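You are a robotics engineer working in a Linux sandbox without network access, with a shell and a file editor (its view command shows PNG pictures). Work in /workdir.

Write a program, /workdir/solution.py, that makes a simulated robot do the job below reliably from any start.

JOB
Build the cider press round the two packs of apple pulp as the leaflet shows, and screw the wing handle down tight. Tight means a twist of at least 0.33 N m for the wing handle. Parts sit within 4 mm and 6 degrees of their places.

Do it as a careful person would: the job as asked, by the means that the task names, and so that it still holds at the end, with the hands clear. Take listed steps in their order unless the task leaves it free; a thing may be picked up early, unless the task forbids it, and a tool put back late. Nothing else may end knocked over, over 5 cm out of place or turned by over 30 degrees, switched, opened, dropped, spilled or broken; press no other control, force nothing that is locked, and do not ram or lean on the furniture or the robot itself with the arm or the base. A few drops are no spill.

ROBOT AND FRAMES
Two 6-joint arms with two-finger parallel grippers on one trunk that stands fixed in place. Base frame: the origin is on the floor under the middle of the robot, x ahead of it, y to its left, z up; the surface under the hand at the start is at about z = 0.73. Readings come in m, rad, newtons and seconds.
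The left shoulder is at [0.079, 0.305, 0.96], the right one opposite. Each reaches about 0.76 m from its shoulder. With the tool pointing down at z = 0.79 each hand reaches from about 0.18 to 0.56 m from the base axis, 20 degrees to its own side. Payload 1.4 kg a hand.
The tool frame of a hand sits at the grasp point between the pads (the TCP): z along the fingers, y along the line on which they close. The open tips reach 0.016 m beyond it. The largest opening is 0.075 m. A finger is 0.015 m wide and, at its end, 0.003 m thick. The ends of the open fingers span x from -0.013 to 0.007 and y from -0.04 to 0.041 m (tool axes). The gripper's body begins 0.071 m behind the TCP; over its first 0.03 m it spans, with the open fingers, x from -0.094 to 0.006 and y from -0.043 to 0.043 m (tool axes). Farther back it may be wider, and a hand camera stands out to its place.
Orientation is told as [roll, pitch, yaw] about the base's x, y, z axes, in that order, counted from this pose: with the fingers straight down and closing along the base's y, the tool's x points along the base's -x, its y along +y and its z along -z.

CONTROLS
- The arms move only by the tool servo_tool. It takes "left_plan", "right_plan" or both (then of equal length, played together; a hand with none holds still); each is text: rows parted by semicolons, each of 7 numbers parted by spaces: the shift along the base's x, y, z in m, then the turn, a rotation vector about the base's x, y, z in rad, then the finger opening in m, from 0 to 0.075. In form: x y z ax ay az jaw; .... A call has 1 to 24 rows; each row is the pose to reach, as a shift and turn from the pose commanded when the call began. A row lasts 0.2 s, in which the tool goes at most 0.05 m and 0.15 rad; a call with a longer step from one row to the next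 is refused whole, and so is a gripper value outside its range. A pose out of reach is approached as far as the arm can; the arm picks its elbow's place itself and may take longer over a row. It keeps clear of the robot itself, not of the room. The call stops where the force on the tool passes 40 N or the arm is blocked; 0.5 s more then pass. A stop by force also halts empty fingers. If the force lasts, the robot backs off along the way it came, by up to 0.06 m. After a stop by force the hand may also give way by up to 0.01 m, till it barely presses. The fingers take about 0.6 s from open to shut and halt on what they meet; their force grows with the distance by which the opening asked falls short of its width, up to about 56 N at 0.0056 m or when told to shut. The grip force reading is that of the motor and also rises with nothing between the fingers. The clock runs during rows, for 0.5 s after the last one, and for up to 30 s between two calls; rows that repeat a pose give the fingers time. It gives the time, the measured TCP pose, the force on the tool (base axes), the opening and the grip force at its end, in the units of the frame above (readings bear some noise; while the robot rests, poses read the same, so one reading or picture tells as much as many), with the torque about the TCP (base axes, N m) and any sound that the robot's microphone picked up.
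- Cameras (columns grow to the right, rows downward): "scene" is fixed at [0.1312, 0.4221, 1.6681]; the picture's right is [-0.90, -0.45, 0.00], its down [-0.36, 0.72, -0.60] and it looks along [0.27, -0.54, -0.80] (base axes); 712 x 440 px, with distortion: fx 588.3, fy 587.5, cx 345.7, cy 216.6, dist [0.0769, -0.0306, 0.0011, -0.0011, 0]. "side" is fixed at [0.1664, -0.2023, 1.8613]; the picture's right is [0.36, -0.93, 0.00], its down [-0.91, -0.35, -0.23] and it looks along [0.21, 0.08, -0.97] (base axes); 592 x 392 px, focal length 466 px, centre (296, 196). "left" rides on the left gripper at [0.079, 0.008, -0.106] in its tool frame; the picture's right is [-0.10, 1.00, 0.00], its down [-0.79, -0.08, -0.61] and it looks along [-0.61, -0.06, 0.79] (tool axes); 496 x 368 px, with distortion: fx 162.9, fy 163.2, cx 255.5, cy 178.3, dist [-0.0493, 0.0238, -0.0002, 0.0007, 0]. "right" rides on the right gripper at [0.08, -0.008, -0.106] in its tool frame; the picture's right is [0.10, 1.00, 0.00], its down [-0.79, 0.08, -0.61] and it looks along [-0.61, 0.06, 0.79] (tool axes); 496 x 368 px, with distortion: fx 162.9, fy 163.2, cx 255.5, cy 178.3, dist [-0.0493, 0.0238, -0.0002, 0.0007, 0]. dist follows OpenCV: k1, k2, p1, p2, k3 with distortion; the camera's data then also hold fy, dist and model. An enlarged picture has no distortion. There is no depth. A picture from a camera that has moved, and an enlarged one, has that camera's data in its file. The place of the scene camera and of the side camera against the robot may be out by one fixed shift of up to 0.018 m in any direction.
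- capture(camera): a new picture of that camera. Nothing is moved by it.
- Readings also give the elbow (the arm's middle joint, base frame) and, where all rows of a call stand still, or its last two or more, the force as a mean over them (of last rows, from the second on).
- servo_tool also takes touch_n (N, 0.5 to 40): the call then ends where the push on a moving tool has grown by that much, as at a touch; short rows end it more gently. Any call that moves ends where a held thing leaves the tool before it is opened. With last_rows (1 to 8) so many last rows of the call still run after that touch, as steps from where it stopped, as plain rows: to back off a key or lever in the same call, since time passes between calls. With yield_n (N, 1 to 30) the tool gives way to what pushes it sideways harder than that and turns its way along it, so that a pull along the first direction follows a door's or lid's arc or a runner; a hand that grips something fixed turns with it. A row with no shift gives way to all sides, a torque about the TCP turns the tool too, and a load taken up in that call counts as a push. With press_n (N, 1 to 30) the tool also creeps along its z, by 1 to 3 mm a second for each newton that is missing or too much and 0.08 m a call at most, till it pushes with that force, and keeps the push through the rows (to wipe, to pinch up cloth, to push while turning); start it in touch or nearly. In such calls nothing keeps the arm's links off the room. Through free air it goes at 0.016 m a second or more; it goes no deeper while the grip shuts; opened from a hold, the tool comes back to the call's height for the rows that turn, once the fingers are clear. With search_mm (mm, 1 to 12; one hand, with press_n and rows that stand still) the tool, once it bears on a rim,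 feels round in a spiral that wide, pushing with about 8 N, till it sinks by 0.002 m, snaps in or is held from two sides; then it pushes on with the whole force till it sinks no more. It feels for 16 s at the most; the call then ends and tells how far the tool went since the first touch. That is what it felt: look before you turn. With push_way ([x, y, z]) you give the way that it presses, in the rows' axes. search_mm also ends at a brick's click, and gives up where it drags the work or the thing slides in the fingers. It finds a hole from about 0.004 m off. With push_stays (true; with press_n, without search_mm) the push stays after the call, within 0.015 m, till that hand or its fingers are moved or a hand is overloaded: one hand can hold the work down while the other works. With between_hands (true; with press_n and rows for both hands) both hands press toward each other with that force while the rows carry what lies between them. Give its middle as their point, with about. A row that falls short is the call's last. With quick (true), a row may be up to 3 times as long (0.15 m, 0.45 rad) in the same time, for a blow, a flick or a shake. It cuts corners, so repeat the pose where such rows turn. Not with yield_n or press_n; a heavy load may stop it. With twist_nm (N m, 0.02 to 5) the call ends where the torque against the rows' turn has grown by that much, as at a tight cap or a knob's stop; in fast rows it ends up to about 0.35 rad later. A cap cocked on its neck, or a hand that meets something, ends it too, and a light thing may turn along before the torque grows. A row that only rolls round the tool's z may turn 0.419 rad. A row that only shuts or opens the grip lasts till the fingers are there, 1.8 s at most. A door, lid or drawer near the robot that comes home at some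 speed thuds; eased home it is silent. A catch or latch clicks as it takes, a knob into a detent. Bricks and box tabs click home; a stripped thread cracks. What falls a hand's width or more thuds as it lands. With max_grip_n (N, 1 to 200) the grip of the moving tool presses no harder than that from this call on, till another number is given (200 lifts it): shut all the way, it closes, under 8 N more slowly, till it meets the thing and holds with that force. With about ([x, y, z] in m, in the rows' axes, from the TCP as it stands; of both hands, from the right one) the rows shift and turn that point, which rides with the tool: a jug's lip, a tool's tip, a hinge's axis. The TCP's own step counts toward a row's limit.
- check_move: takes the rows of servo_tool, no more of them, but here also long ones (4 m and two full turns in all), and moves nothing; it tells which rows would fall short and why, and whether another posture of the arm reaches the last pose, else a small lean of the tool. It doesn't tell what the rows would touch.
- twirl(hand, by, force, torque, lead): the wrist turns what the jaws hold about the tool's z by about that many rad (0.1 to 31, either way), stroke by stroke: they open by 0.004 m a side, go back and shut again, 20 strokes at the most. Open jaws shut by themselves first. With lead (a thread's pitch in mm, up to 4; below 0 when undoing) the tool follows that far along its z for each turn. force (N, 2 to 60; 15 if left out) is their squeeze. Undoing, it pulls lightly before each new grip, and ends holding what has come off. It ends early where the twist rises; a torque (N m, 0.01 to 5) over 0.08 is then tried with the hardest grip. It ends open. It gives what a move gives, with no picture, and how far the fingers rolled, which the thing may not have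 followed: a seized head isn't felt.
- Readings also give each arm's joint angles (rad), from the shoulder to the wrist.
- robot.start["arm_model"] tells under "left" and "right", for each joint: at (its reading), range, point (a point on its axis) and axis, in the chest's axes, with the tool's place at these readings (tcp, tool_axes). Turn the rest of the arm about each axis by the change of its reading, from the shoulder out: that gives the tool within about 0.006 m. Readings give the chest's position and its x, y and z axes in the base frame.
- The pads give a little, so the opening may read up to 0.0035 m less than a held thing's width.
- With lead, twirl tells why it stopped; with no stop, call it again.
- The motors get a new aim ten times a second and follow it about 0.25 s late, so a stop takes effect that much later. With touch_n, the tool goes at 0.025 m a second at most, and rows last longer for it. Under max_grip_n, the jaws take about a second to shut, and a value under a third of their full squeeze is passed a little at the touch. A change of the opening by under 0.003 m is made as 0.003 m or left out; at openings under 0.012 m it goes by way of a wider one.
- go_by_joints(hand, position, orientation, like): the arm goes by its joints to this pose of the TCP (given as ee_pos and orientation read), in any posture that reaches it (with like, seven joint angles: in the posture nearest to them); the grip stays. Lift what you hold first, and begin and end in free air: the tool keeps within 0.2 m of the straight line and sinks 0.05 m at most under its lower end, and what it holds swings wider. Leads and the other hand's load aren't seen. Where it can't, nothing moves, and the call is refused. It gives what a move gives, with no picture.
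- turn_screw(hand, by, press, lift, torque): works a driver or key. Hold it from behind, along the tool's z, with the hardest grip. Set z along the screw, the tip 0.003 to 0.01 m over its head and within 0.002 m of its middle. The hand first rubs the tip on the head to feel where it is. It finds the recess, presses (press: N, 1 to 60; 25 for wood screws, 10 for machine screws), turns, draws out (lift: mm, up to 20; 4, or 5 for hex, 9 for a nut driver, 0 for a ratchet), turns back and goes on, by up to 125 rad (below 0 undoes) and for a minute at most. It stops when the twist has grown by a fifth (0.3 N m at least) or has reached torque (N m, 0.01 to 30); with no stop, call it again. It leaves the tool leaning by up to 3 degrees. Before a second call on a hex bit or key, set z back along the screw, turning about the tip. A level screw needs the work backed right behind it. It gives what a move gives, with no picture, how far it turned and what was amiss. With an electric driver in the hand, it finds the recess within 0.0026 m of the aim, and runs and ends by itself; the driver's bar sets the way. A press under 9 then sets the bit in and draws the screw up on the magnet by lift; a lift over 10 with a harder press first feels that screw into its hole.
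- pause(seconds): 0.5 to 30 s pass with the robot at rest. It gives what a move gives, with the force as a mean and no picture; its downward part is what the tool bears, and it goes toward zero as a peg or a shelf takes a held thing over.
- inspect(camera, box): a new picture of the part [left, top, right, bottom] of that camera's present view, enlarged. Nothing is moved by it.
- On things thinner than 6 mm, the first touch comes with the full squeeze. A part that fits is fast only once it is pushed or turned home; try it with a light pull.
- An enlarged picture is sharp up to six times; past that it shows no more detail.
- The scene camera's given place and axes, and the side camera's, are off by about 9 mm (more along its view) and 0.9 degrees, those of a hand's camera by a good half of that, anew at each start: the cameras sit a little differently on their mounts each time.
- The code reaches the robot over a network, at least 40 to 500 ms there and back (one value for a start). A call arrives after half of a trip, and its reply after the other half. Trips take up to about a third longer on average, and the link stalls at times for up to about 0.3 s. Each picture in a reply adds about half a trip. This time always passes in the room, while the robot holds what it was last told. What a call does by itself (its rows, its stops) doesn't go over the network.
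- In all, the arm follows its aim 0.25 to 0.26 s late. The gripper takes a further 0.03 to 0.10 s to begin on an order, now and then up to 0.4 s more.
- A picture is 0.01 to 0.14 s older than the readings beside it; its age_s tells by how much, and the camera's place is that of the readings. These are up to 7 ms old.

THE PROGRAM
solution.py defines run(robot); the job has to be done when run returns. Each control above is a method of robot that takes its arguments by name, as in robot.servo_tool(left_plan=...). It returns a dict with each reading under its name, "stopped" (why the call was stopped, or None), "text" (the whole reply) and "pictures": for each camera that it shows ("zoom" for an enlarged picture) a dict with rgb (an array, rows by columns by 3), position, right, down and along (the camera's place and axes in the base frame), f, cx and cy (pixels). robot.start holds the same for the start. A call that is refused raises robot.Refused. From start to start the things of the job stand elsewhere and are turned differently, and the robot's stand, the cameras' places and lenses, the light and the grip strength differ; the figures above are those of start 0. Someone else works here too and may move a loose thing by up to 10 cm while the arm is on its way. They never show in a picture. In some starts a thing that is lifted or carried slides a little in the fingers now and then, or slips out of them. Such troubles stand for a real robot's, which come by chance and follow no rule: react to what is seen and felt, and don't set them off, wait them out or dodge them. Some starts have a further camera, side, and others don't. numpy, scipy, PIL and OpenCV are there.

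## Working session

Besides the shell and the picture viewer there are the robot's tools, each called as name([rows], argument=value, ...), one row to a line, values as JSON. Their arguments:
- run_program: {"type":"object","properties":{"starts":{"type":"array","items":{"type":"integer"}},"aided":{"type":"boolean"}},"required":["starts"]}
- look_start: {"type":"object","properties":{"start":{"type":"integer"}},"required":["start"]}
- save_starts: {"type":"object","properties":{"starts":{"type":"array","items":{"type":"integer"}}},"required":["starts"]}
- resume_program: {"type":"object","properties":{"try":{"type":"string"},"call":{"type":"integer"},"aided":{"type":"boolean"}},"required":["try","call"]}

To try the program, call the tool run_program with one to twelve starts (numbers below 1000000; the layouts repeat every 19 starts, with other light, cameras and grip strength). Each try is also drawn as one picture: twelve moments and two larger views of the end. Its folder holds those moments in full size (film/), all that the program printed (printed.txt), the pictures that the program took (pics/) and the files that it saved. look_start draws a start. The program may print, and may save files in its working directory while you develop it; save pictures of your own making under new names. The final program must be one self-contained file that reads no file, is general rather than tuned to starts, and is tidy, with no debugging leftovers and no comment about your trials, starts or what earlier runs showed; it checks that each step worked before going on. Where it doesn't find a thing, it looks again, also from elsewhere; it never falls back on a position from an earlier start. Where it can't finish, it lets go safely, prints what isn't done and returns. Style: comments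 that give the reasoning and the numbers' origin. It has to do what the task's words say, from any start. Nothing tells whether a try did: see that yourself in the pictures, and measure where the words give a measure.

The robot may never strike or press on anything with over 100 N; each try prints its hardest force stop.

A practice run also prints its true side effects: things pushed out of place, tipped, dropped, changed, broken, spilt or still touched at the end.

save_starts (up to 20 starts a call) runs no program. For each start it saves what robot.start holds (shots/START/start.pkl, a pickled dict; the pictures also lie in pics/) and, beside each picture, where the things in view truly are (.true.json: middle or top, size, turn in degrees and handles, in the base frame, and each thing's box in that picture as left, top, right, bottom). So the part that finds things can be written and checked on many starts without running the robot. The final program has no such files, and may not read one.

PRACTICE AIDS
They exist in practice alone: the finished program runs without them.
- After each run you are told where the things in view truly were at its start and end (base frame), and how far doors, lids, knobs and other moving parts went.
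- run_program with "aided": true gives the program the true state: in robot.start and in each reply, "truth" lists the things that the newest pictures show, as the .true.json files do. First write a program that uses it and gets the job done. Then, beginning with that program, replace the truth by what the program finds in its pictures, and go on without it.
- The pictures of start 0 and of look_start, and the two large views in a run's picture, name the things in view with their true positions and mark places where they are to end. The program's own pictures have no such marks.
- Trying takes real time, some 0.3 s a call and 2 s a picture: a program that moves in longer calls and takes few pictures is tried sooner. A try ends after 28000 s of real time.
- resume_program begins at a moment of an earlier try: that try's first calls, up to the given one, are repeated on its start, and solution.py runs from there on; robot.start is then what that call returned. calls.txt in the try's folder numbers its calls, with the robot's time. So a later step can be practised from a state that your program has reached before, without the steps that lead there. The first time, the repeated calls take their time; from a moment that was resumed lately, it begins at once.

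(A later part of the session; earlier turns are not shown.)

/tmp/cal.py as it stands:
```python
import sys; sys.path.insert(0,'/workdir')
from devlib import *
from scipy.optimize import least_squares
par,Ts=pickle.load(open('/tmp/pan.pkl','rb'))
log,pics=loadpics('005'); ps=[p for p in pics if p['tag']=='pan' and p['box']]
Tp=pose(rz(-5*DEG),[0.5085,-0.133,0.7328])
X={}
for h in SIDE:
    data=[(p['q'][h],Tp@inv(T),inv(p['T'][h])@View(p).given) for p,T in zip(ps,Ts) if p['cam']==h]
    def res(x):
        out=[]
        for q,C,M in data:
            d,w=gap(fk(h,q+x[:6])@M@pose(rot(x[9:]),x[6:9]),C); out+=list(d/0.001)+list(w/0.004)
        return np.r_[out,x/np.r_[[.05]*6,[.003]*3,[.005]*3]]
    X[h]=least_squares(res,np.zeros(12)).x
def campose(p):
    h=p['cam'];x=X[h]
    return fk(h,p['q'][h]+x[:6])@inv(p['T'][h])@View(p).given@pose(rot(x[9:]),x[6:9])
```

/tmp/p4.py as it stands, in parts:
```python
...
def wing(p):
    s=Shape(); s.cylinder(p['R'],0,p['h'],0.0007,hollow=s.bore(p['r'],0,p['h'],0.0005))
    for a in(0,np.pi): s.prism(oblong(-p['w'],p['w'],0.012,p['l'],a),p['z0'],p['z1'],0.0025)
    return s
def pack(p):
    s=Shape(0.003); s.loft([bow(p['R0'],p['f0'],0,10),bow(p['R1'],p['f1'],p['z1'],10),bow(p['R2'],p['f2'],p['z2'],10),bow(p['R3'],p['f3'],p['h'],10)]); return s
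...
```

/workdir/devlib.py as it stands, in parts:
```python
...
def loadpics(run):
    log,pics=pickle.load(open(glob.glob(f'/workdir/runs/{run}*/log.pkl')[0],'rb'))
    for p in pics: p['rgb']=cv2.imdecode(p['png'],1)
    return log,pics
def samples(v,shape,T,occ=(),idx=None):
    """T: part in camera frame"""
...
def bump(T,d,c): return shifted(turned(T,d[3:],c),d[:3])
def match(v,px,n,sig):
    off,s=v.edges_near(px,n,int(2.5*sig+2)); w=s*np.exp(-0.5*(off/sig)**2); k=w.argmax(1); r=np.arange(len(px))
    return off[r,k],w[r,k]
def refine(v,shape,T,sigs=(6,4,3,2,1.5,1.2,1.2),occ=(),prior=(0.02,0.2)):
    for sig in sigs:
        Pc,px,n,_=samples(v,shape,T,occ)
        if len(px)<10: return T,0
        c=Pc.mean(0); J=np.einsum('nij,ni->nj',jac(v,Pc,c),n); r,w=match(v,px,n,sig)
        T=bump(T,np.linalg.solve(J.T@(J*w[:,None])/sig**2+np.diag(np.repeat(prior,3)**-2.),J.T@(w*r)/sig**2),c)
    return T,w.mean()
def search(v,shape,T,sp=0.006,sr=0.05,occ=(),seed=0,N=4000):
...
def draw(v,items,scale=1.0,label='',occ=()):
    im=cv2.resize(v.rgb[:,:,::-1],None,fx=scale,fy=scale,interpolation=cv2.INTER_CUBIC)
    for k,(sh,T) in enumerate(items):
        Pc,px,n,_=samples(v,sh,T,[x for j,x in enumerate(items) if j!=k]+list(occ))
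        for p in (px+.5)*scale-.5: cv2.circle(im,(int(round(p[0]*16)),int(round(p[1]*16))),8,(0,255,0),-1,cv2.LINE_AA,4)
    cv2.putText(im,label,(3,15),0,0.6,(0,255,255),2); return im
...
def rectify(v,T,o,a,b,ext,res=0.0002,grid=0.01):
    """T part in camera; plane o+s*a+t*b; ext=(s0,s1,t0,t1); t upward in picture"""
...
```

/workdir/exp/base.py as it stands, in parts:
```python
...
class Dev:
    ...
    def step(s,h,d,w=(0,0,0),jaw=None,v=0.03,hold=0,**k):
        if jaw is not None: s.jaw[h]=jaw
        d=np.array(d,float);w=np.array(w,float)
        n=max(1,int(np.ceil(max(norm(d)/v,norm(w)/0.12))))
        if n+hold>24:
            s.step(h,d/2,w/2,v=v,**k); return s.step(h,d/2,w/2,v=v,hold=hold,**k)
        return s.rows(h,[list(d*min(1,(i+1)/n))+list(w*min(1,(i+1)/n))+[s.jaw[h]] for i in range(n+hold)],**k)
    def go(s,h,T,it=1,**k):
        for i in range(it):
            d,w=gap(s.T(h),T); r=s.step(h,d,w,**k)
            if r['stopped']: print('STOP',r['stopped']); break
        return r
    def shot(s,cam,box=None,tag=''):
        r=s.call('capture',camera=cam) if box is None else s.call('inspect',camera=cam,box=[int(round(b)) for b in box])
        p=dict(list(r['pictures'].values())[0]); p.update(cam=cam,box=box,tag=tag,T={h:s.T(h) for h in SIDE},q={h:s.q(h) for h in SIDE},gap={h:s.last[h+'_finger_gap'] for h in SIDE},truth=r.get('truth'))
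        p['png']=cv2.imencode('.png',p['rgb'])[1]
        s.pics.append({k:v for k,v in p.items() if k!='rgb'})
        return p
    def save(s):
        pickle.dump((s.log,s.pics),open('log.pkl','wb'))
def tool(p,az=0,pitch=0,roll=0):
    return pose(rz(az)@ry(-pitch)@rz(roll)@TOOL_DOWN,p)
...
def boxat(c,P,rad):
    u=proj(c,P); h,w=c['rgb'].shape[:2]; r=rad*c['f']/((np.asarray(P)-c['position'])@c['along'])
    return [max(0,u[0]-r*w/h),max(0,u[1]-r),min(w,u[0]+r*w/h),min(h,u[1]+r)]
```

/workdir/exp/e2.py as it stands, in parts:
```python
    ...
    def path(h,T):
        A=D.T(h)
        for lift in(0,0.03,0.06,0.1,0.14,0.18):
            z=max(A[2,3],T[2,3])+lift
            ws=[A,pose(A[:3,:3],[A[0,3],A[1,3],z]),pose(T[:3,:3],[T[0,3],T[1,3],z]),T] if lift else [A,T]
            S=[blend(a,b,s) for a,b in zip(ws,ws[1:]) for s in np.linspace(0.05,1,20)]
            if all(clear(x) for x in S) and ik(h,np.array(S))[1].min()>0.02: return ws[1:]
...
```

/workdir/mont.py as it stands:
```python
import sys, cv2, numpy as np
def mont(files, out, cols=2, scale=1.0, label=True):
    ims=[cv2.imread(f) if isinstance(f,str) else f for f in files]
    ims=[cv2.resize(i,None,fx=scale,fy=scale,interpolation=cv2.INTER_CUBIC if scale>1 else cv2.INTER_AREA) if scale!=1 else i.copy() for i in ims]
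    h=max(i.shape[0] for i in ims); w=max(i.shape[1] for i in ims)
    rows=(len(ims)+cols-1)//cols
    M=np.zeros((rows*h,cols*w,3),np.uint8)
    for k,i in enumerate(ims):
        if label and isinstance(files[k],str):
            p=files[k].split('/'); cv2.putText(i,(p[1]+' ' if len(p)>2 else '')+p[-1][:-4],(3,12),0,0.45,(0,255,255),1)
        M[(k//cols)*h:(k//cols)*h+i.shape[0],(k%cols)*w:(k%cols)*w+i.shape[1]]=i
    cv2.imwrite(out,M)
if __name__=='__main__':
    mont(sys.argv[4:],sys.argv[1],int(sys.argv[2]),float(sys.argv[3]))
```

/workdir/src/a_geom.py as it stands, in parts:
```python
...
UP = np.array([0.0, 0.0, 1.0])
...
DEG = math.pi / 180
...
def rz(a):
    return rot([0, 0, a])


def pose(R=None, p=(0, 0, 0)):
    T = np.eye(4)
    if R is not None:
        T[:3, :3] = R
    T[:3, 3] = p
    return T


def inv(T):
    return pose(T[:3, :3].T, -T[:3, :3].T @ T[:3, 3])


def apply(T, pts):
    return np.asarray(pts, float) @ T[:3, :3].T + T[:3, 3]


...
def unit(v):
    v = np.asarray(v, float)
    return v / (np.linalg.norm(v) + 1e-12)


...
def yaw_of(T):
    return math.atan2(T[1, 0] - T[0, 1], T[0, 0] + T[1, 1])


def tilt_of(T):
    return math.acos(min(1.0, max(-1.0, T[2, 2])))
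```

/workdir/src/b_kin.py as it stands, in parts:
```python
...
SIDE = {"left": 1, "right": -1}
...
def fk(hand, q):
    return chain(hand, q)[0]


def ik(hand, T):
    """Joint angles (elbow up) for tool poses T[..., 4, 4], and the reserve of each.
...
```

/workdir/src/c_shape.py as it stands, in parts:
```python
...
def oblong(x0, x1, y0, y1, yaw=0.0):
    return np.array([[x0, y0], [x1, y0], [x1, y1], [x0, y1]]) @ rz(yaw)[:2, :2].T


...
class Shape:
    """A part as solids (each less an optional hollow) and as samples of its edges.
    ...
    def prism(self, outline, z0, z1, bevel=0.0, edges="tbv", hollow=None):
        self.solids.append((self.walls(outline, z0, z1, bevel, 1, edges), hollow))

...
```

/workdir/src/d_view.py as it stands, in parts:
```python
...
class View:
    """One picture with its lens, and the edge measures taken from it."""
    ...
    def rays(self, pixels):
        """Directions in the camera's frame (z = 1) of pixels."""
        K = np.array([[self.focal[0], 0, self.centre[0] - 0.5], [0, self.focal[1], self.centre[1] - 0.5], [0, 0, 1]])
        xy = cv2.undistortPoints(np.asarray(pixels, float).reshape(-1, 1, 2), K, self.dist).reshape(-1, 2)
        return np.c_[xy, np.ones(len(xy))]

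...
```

View /tmp/a.png

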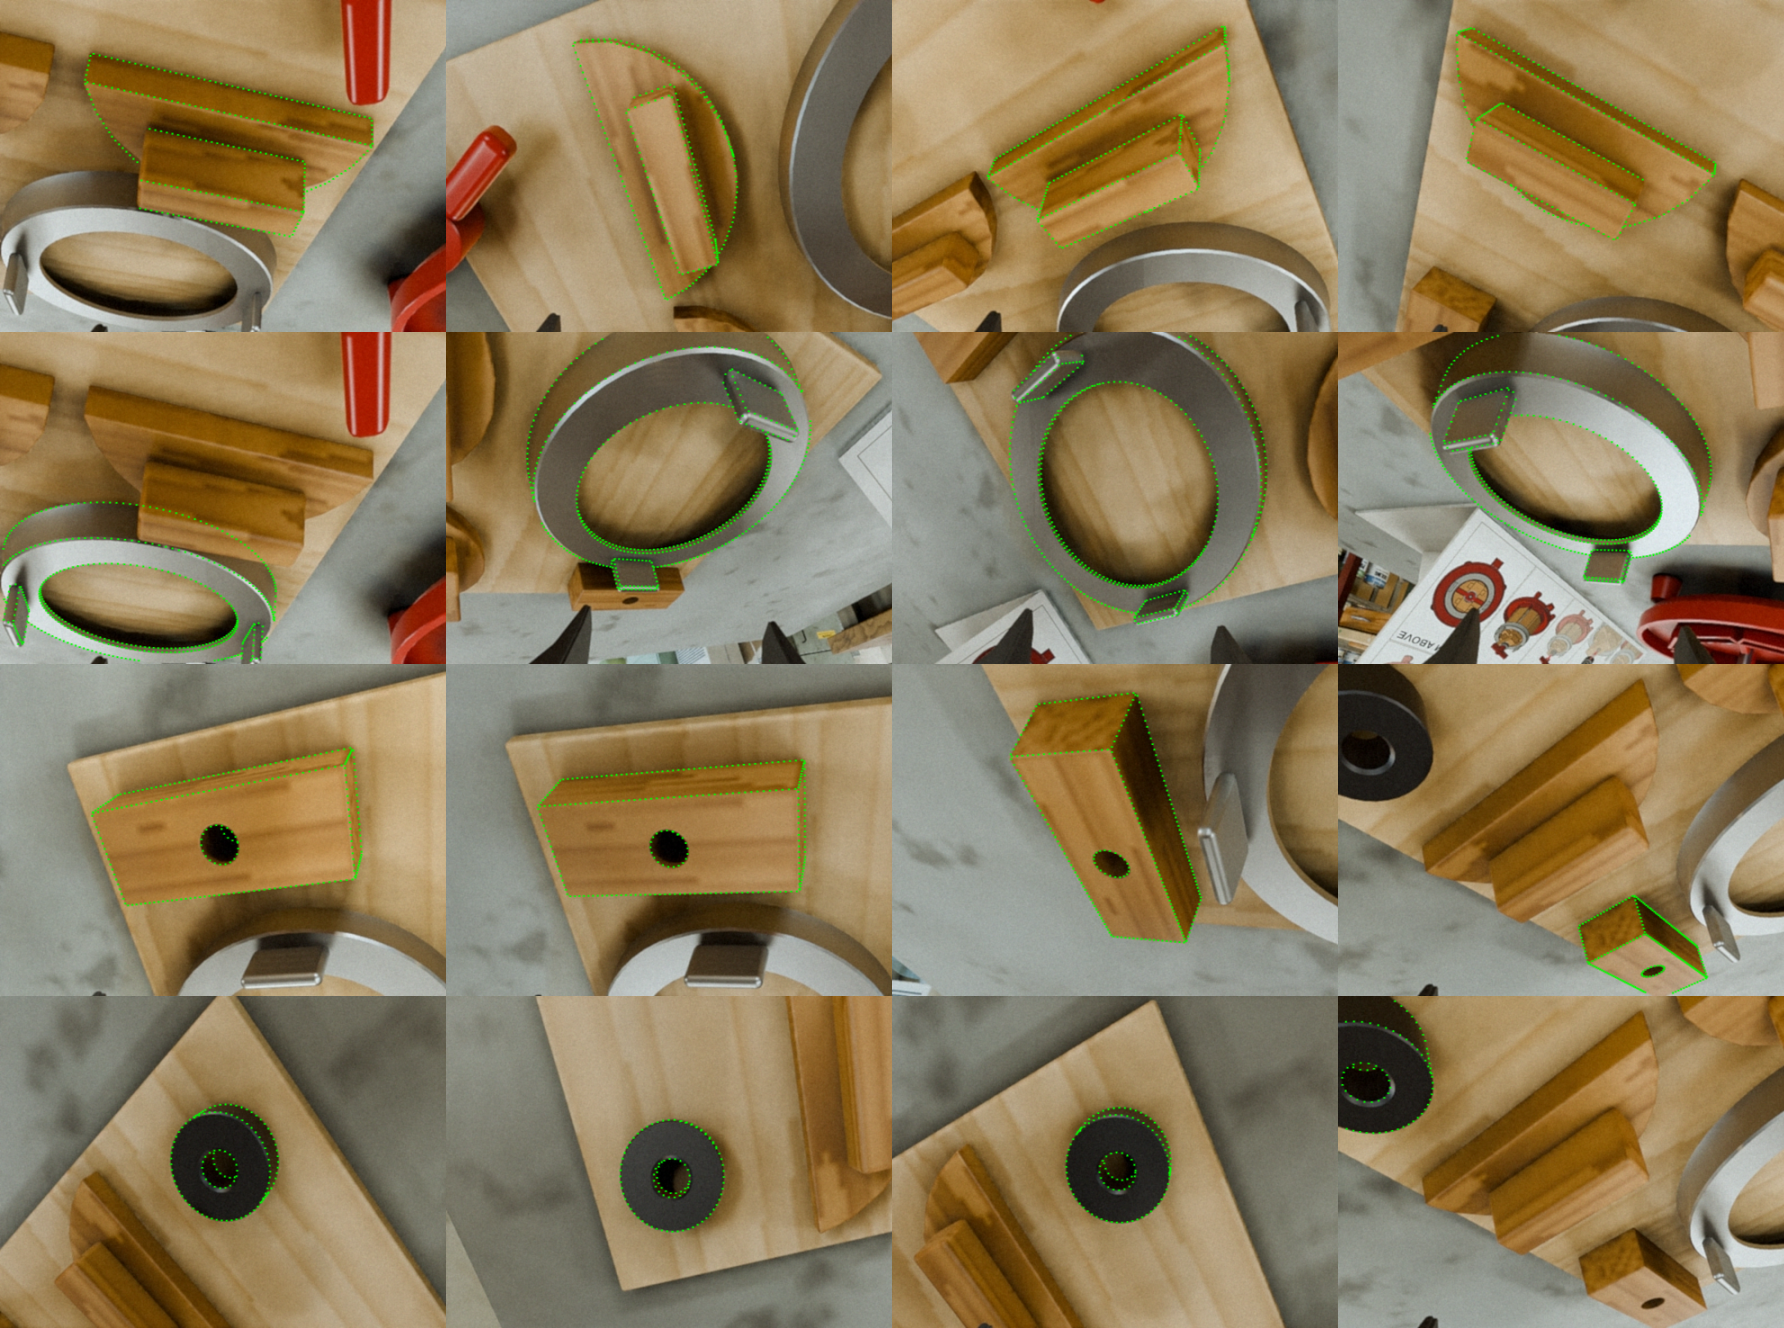

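```bash
cd /workdir
cat > /tmp/p5.py <<'EOF'
exec(open('/tmp/p4.py').read().split('jobs=')[0])
def tri(l):
    A=np.zeros((3,3));b=np.zeros(3)
    for i,u in l:
        C=campose(pics[i]);d=unit(C[:3,:3]@View(pics[i]).rays([u])[0]);M=np.eye(3)-np.outer(d,d);A+=M;b+=M@C[:3,3]
    return np.linalg.solve(A,b)
c=tri([(59,(169,146)),(61,(377,157)),(63,(352,246)),(65,(306,80))]); e=tri([(59,(58,220)),(61,(357,280)),(63,(302,313)),(65,(395,190))]);e2=tri([(59,(298,45)),(63,(437,122))])
print(c,e,e2)
y=unit(e-e2);x=unit(np.cross(y,UP));z=np.cross(x,y);T0=pose(np.c_[x,y,z],c-0.028*z)
par=dict(R=.0135,h=.028,r=.006,w=.005,l=.048,z0=.012,z1=.027)
obs=[]
for i in(59,61,63,65):
    v=View(pics[i]); obs.append([v,refine(v,wing(par),inv(campose(pics[i]))@T0,(8,6,4),prior=(0.002,0.1))[0]])
def fitrigid(b,par,free,lst,Tw,sigs):
    for sig in sigs:
        sh=b(par); shd=[b({**par,k:par[k]+1e-7}) for k in free]; n0=len(free)+6; N=n0+6*len(lst)
        A=np.diag(np.r_[[0.003]*len(free),[0.005]*3,[0.1]*3,([0.0007]*3+[0.003]*3)*len(lst)]**-2.); bb=np.zeros(N); ws=[]
        for j,o in enumerate(lst):
            v,C,acc=o; T=inv(C)@Tw; Pc,px,n,idx=samples(v,sh,T); r,w=match(v,px,n,sig); ws.append(w.mean()); w=w/sig**2/4
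            J=np.zeros((len(r),N)); J[:,:len(free)]=np.stack([((samples(v,s2,T,idx=idx)[1]-px)*n).sum(1)/1e-7 for s2 in shd],1); J[np.abs(J)>2e4]=0
            Rc=np.kron(np.eye(2),C[:3,:3].T)
            J[:,n0-6:n0]=np.einsum('nij,ni->nj',jac(v,Pc,T[:3,3]),n)@Rc; J[:,n0+6*j:n0+6*j+6]=-np.einsum('nij,ni->nj',jac(v,Pc,np.zeros(3)),n)@Rc
            A+=J.T@(J*w[:,None]); bb+=J.T@(w*r); bb[n0+6*j:n0+6*j+6]-=acc/np.repeat([0.0007,0.003],3)**2
        d=np.linalg.solve(A,bb)
        for k,x in zip(free,d): par[k]+=x
        Tw=bump(Tw,d[n0-6:n0],Tw[:3,3])
        for j,o in enumerate(lst): o[1]=bump(o[1],d[n0+6*j:n0+6*j+6],o[1][:3,3]); o[2]=o[2]+d[n0+6*j:n0+6*j+6]
    print('w',np.round(ws,2),{k:round(float(par[k])*1000,2) for k in free},Tw[:3,3],tilt_of(Tw)/DEG,yaw_of(Tw)/DEG); return Tw
def L(idx): return [[View(pics[i]),campose(pics[i]),np.zeros(6)] for i in idx]
lst=L((59,61,63,65)); Tw=fitrigid(wing,par,list(par),lst,T0,[8,8,6,6,4,4,3,3,2,2,1.5,1.5])
ims=[draw(v,[(wing(par),inv(C)@Tw)]) for v,C,_ in lst]
# rack
def rack(p):
    s=Shape(0.004); s.prism(oblong(p['x0'],p['x1'],p['y0'],p['y1']),0,0.009,0.001,'tv')
    for k in range(4):
        x=(k-1.5)*0.055
        for sg in(-1,1):
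            s.prism(oblong(x-0.0055,x+0.0055,sg*.045-.021,sg*.045+.021),0.009,0.124,0.0008,'tv')
            s.prism(oblong(x+sg*p['c']-p['t'],x+sg*p['c']+p['t'],-p['l'],p['l']),0.009,p['h'],0.001,'tv')
    return s
par=dict(x0=-.185,x1=.105,y0=-.1,y1=.1,c=.0115,t=.005,l=.078,h=.03)
T0=pose(rz(4*DEG),[.5381,.2029,.73]); lst=L((79,81,83,85,87,67,73,75,77))
for o in lst[:5]:
    T,w=search(o[0],rack(par),inv(o[1])@T0,0.004,0.01); o[1]=T0@inv(T)
Tw=fitrigid(rack,par,list(par),lst,T0,[14,14,12,12,10,8,8,6,6,4,4,3,3,2,2,1.5,1.5])
ims+=[draw(v,[(rack(par),inv(C)@Tw)]) for v,C,_ in lst[:8]]
mont(ims,'/tmp/a.png',4,0.9)
EOF
python3 /tmp/p5.py
```

```text
{'left': array([ 0.0215,  0.0294, -0.0523,  0.0954,  0.0089, -0.031 ,  0.0026, -0.0011,  0.0101, -0.0093,  0.0017,  0.0006]), 'right': array([ 0.0015, -0.0048,  0.0101, -0.0071, -0.0073,  0.0169, -0.001 , -0.0007, -0.0011, -0.0009, -0.0004, -0.0001])}
[ 0.3563 -0.3242  0.7692] [ 0.3658 -0.3212  0.8197] [ 0.3736 -0.3194  0.6951]
w [0.25 0.25 0.25 0.29] {'R': 13.15, 'h': 29.43, 'r': 6.11, 'w': 5.54, 'l': 46.68, 'z0': 9.44, 'z1': 28.13} [ 0.33   -0.3298  0.7693] 84.63036720860593 108.05706003138648
w [0.67 0.62 0.67 0.69 0.69 0.25 0.48 0.49 0.48] {'x0': -190.64, 'x1': 112.02, 'y0': -115.49, 'y1': 115.22, 'c': 10.86, 't': 4.64, 'l': 79.78, 'h': 31.6} [0.5368 0.2043 0.7292] 0.48169606632395623 3.9185707426623204
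```

View /tmp/a.png

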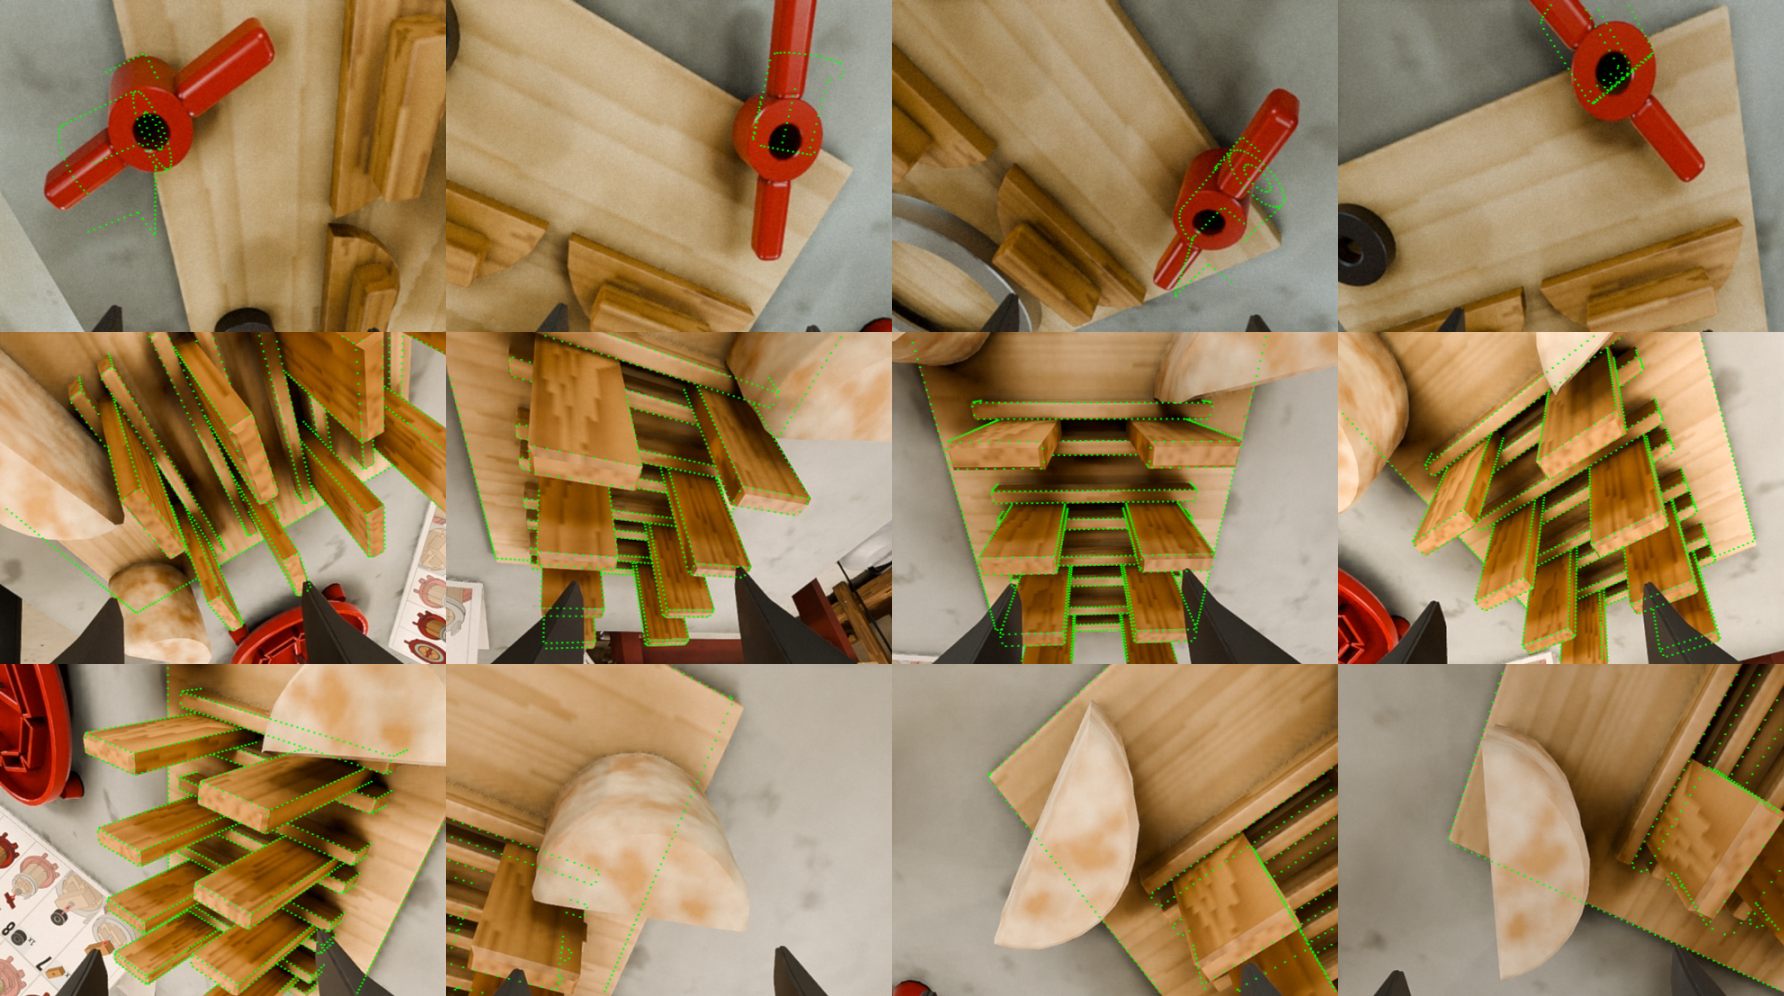

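```bash
cd /workdir
python3 - <<'EOF'
s=open('/tmp/p5.py').read()
s=s.replace("e=tri([(59,(58,220)),(61","e=tri([(59,(298,45)),(61").replace("e2=tri([(59,(298,45)),","e2=tri([(59,(58,220)),")
s=s[:s.index('# rack')]+'''
par=dict(R0=.047,f0=.011,R1=.0495,f1=.0095,z1=.02,R2=.0495,f2=.0095,z2=.075,R3=.047,f3=.011,h=.094)
for idx,c,yaw in(((67,69,71),[.403,.276],105+90),((73,75,77),[.406,.107],-60+90)):
    lst=L(idx); T0=at(c,yaw,-.0295)
    for o in lst:
        T,w=search(o[0],pack(par),inv(o[1])@T0,0.004,0.01); o[1]=T0@inv(T)
    Tw=fitrigid(pack,par,[k for k in par if k[0] in 'Rf'],lst,T0,[8,6,6,4,4,3,3,2,2,1.5,1.5])
    ims+=[draw(v,[(pack(par),inv(C)@Tw)]) for v,C,_ in lst]
mont(ims,'/tmp/a.png',4,0.9)
'''
open('/tmp/p6.py','w').write(s)
EOF
python3 /tmp/p6.py
cat > exp/e3.py <<'EOF'
exec(open('/workdir/exp/e2.py').read().split('def run')[0])
def run(robot):
    D=Dev(robot); st=robot.start
    try:
        D.go('right',tool([0.33,-0.25,1.02],0,40*DEG)); D.go('left',tool([0.3,0.3,1.02],0,40*DEG))
        for g in(0.075,0.042,0.012,0.0):
            for h in SIDE:
                D.step(h,[0,0,0],jaw=g,hold=3)
                D.shot(h,[130,130,380,315],'own')
        D.step('right',[0,0,0],jaw=0.05,hold=3); D.step('left',[0,0,0],jaw=0.075,hold=3)
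        D.go('left',tool([0.37,0.12,1.08],-75*DEG,55*DEG))
        for az,pitch,roll in[(45,60,0),(20,30,0),(20,30,-90),(20,30,90),(70,85,0),(70,85,90),(0,10,0),(20,45,-45),(-10,40,100)]:
            T=tool([0.42,-0.08,1.04],az*DEG,pitch*DEG,roll*DEG)
            if ik('right',T)[1]<0.03: print('no',az,pitch,roll); continue
            q=ik('right',T)[0]; q0=D.q('right')
            for s in (.25,.5,.75,1): D.go('right',fk('right',q0+s*(q-q0)),v=0.045)
            c=D.shot('left',None,'grip')
            D.shot('left',boxat(c,apply(D.T('right'),[-0.02,0,-0.06]),0.11),'grip')
            if az in(45,0):
                for cam in('scene','side'): D.shot(cam,boxat(st['pictures'][cam],apply(D.T('right'),[-0.02,0,-0.08]),0.15),'grip')
    finally:
        D.save()
EOF
cat src/a_geom.py src/b_kin.py exp/base.py exp/e3.py > solution.py
```

```text
{'left': array([ 0.0215,  0.0294, -0.0523,  0.0954,  0.0089, -0.031 ,  0.0026, -0.0011,  0.0101, -0.0093,  0.0017,  0.0006]), 'right': array([ 0.0015, -0.0048,  0.0101, -0.0071, -0.0073,  0.0169, -0.001 , -0.0007, -0.0011, -0.0009, -0.0004, -0.0001])}
[ 0.3563 -0.3242  0.7692] [ 0.4001 -0.3058  0.7644] [ 0.3121 -0.343   0.7651]
w [0.77 0.63 0.72 0.77] {'R': 14.84, 'h': 28.61, 'r': 6.08, 'w': 5.4, 'l': 48.42, 'z0': 11.92, 'z1': 29.66} [ 0.3562 -0.3247  0.7411] 0.7925289598594689 -67.20471387308622
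w [0.51 0.52 0.52] {'R0': 48.52, 'f0': 12.98, 'R1': 49.86, 'f1': 7.07, 'R2': 50.25, 'f2': 10.97, 'R3': 48.34, 'f3': 12.5} [0.433  0.2845 0.7388] 0.11590091062719693 -165.15202523355032
w [0.58 0.49 0.54] {'R0': 45.61, 'f0': 12.59, 'R1': 49.77, 'f1': 4.82, 'R2': 50.39, 'f2': 9.97, 'R3': 52.63, 'f3': 11.98} [0.3832 0.0955 0.7257] 4.3917613882385895 30.06191327513364
```

View /tmp/a.png

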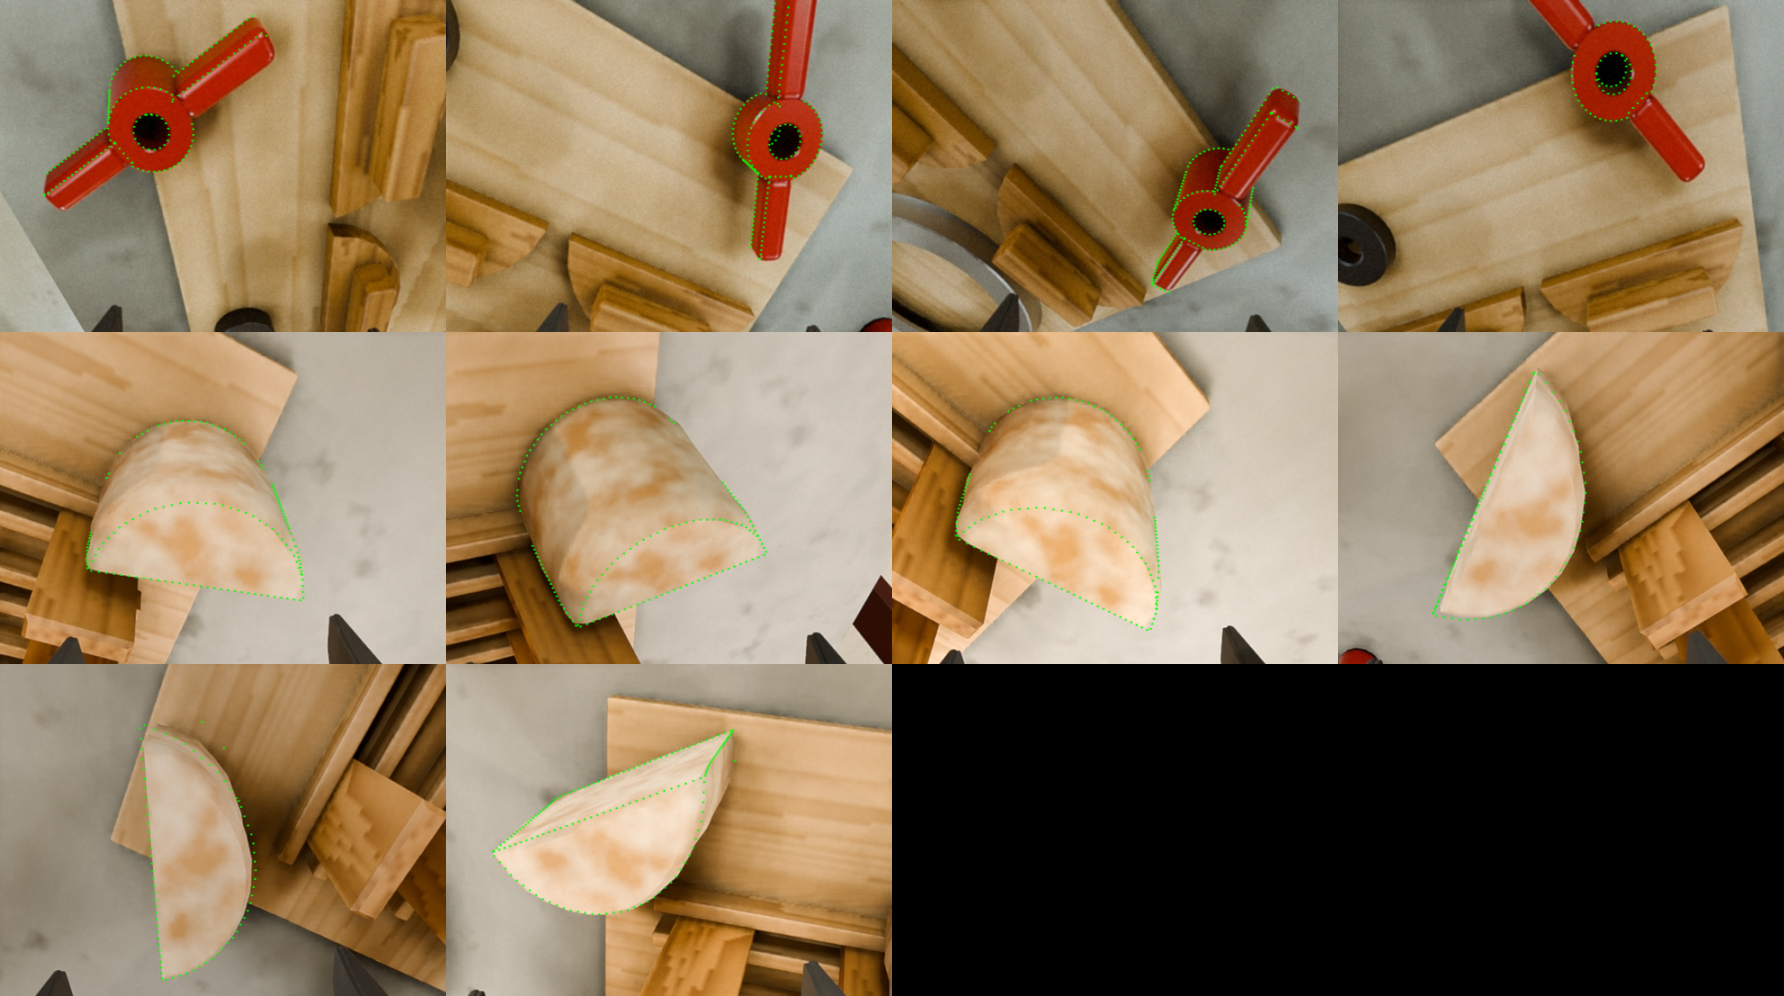

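run_program(starts=[18])

```text
start 18: the program ran to its end; ended at 88 s after 71 calls; force stops 0; side effects: none; picture: runs/006_start18/film.png
truly, at the start (base frame, m): press pan middle [0.529, 0.067, 0.838], turned -89.0 degrees; oak stave middle [0.606, 0.441, 0.796], turned -85.0 degrees; oak stave middle [0.614, 0.351, 0.796], turned -85.0 degrees; oak stave middle [0.552, 0.436, 0.796], turned -85.0 degrees; oak stave middle [0.559, 0.346, 0.796], turned -85.0 degrees; oak stave middle [0.497, 0.431, 0.796], turned -85.0 degrees; oak stave middle [0.505, 0.341, 0.796], turned -85.0 degrees; oak stave middle [0.442, 0.426, 0.796], turned -85.0 degrees; oak stave middle [0.45, 0.337, 0.796], turned -85.0 degrees; pack of apple pulp middle [0.39, 0.553, 0.75], turned 177.0 degrees; half round plate middle [0.459, -0.146, 0.757], turned -90.0 degrees; pack of apple pulp middle [0.37, 0.305, 0.786], turned 45.0 degrees; half round plate middle [0.371, -0.169, 0.757], turned -12.0 degrees; basket hoop middle [0.583, -0.157, 0.759], turned 2.0 degrees; bridge block middle [0.589, -0.285, 0.751], turned -90.0 degrees; thrust collar middle [0.455, -0.257, 0.746], turned 68.0 degrees
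truly, at the end (base frame, m): press pan middle [0.529, 0.067, 0.838], turned -89.0 degrees; oak stave middle [0.606, 0.441, 0.796], turned -85.0 degrees; oak stave middle [0.614, 0.351, 0.796], turned -85.0 degrees; oak stave middle [0.552, 0.436, 0.796], turned -85.0 degrees; oak stave middle [0.559, 0.346, 0.796], turned -85.0 degrees; oak stave middle [0.497, 0.431, 0.796], turned -85.0 degrees; oak stave middle [0.505, 0.341, 0.796], turned -85.0 degrees; oak stave middle [0.442, 0.426, 0.796], turned -85.0 degrees; oak stave middle [0.45, 0.337, 0.796], turned -85.0 degrees; pack of apple pulp middle [0.39, 0.553, 0.75], turned 177.0 degrees; half round plate middle [0.459, -0.146, 0.757], turned -90.0 degrees; pack of apple pulp middle [0.37, 0.305, 0.786], turned 45.0 degrees; half round plate middle [0.371, -0.169, 0.757], turned -12.0 degrees; basket hoop middle [0.583, -0.157, 0.759], turned 2.0 degrees; bridge block middle [0.589, -0.285, 0.751], turned -90.0 degrees; thrust collar middle [0.455, -0.257, 0.746], turned 68.0 degrees
no 0 10 0
```

```bash
cd /workdir
cat > /tmp/m.py <<'EOF'
import sys; sys.path.insert(0,'/workdir')
from devlib import *
log,pics=loadpics('006')
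def im(i):
    a=cv2.resize(pics[i]['rgb'][:,:,::-1],(496,368)); a=(255*(a/255.)**0.65).astype(np.uint8); cv2.putText(a,str(i),(3,15),0,0.6,(0,255,255),2); return a
print([(i,p['cam'],p['gap'][p['cam']] if p['tag']=='own' else '') for i,p in enumerate(pics) if p['box']])
mont([im(i) for i,p in enumerate(pics) if p['box'] and i not in(5,7)],'/tmp/a.png',4,0.9)
EOF
python3 /tmp/m.py
```

```text
[(0, 'left', 0.0749), (1, 'right', 0.0749), (2, 'left', 0.0422), (3, 'right', 0.0422), (4, 'left', 0.0122), (5, 'right', 0.0122), (6, 'left', 0.0), (7, 'right', 0.0), (9, 'left', ''), (10, 'scene', ''), (11, 'side', ''), (13, 'left', ''), (15, 'left', ''), (17, 'left', ''), (19, 'left', ''), (21, 'left', ''), (23, 'left', ''), (25, 'left', '')]
```

View /tmp/a.png

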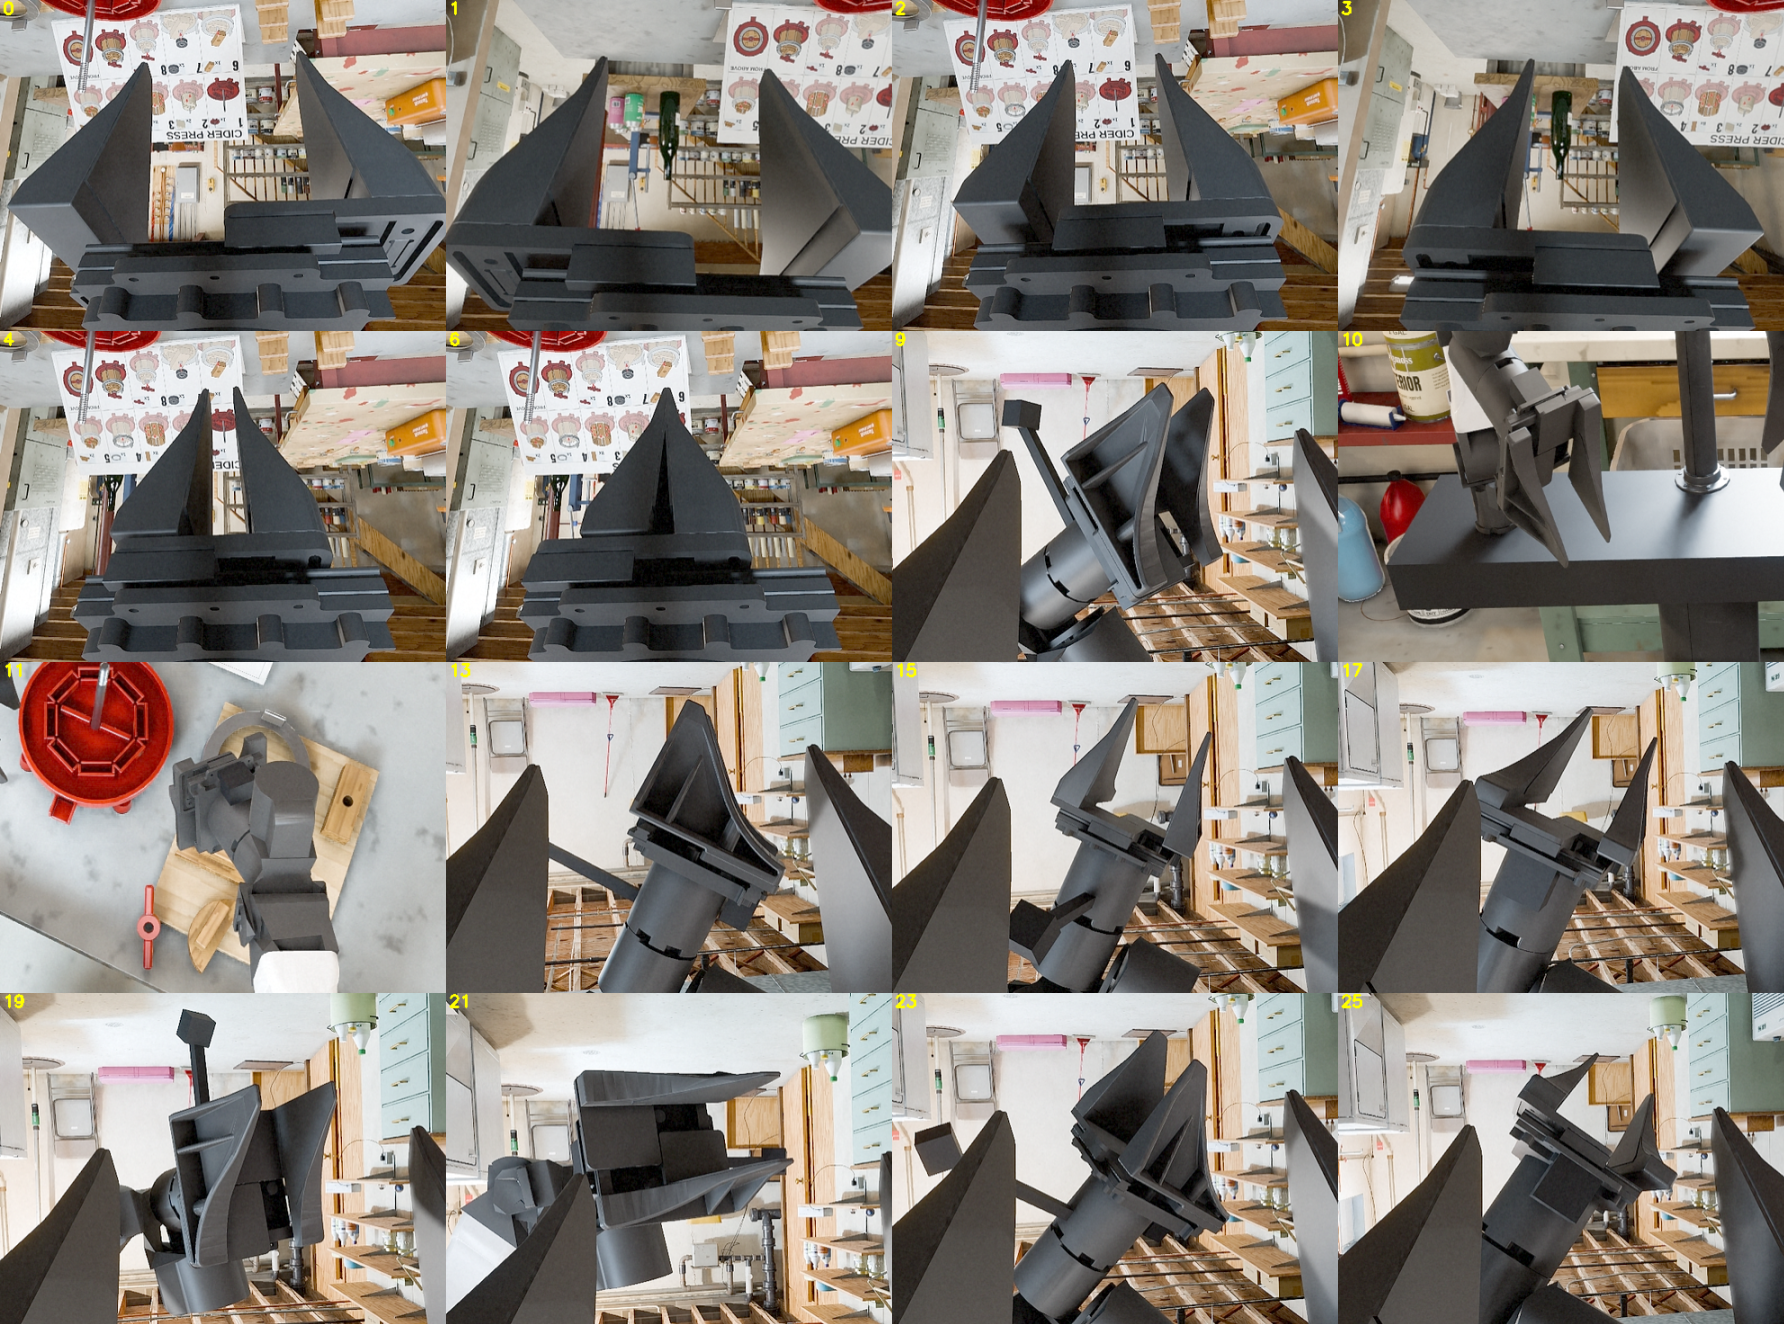

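```bash
cd /workdir; cat > /tmp/g1.py <<'EOF'
import sys; sys.path.insert(0,'/workdir')
from devlib import *
log,pics=loadpics('006')
ims=[]
for i,o,a,b,ext in((13,[0,0.03,0],[1,0,0],[0,0,1],(-.12,.1,-.2,.04)),(15,[0.0,0,0],[0,1,0],[0,0,1],(-.11,.11,-.2,.04))):
    p=pics[i];v=View(p);T=inv(v.given)@p['T']['right']; print(inv(T)[:3,3])
    ims.append(rectify(v,T,o,a,b,ext,0.0004))
for i in(0,1):
    p=pics[i];v=View(p);T=inv(v.given)@p['T'][p['cam']]
    ims.append(rectify(v,T,[0.004,0,0],[0,1,0],[0,0,1],(-.08,.08,-.09,.03),0.0003))
p=pics[0];v=View(p);T=inv(v.given)@p['T'][p['cam']]
ims.append(rectify(v,T,[0,-0.0375,0],[1,0,0],[0,0,1],(-.1,.03,-.09,.03),0.0003))
p=pics[1];v=View(p);T=inv(v.given)@p['T'][p['cam']]
ims.append(rectify(v,T,[0,0.0375,0],[1,0,0],[0,0,1],(-.1,.03,-.09,.03),0.0003))
mont(ims,'/tmp/a.png',3)
EOF
python3 /tmp/g1.py
```

```text
[-0.0553  0.3397 -0.0113]
[ 0.3397  0.0561 -0.0121]
```

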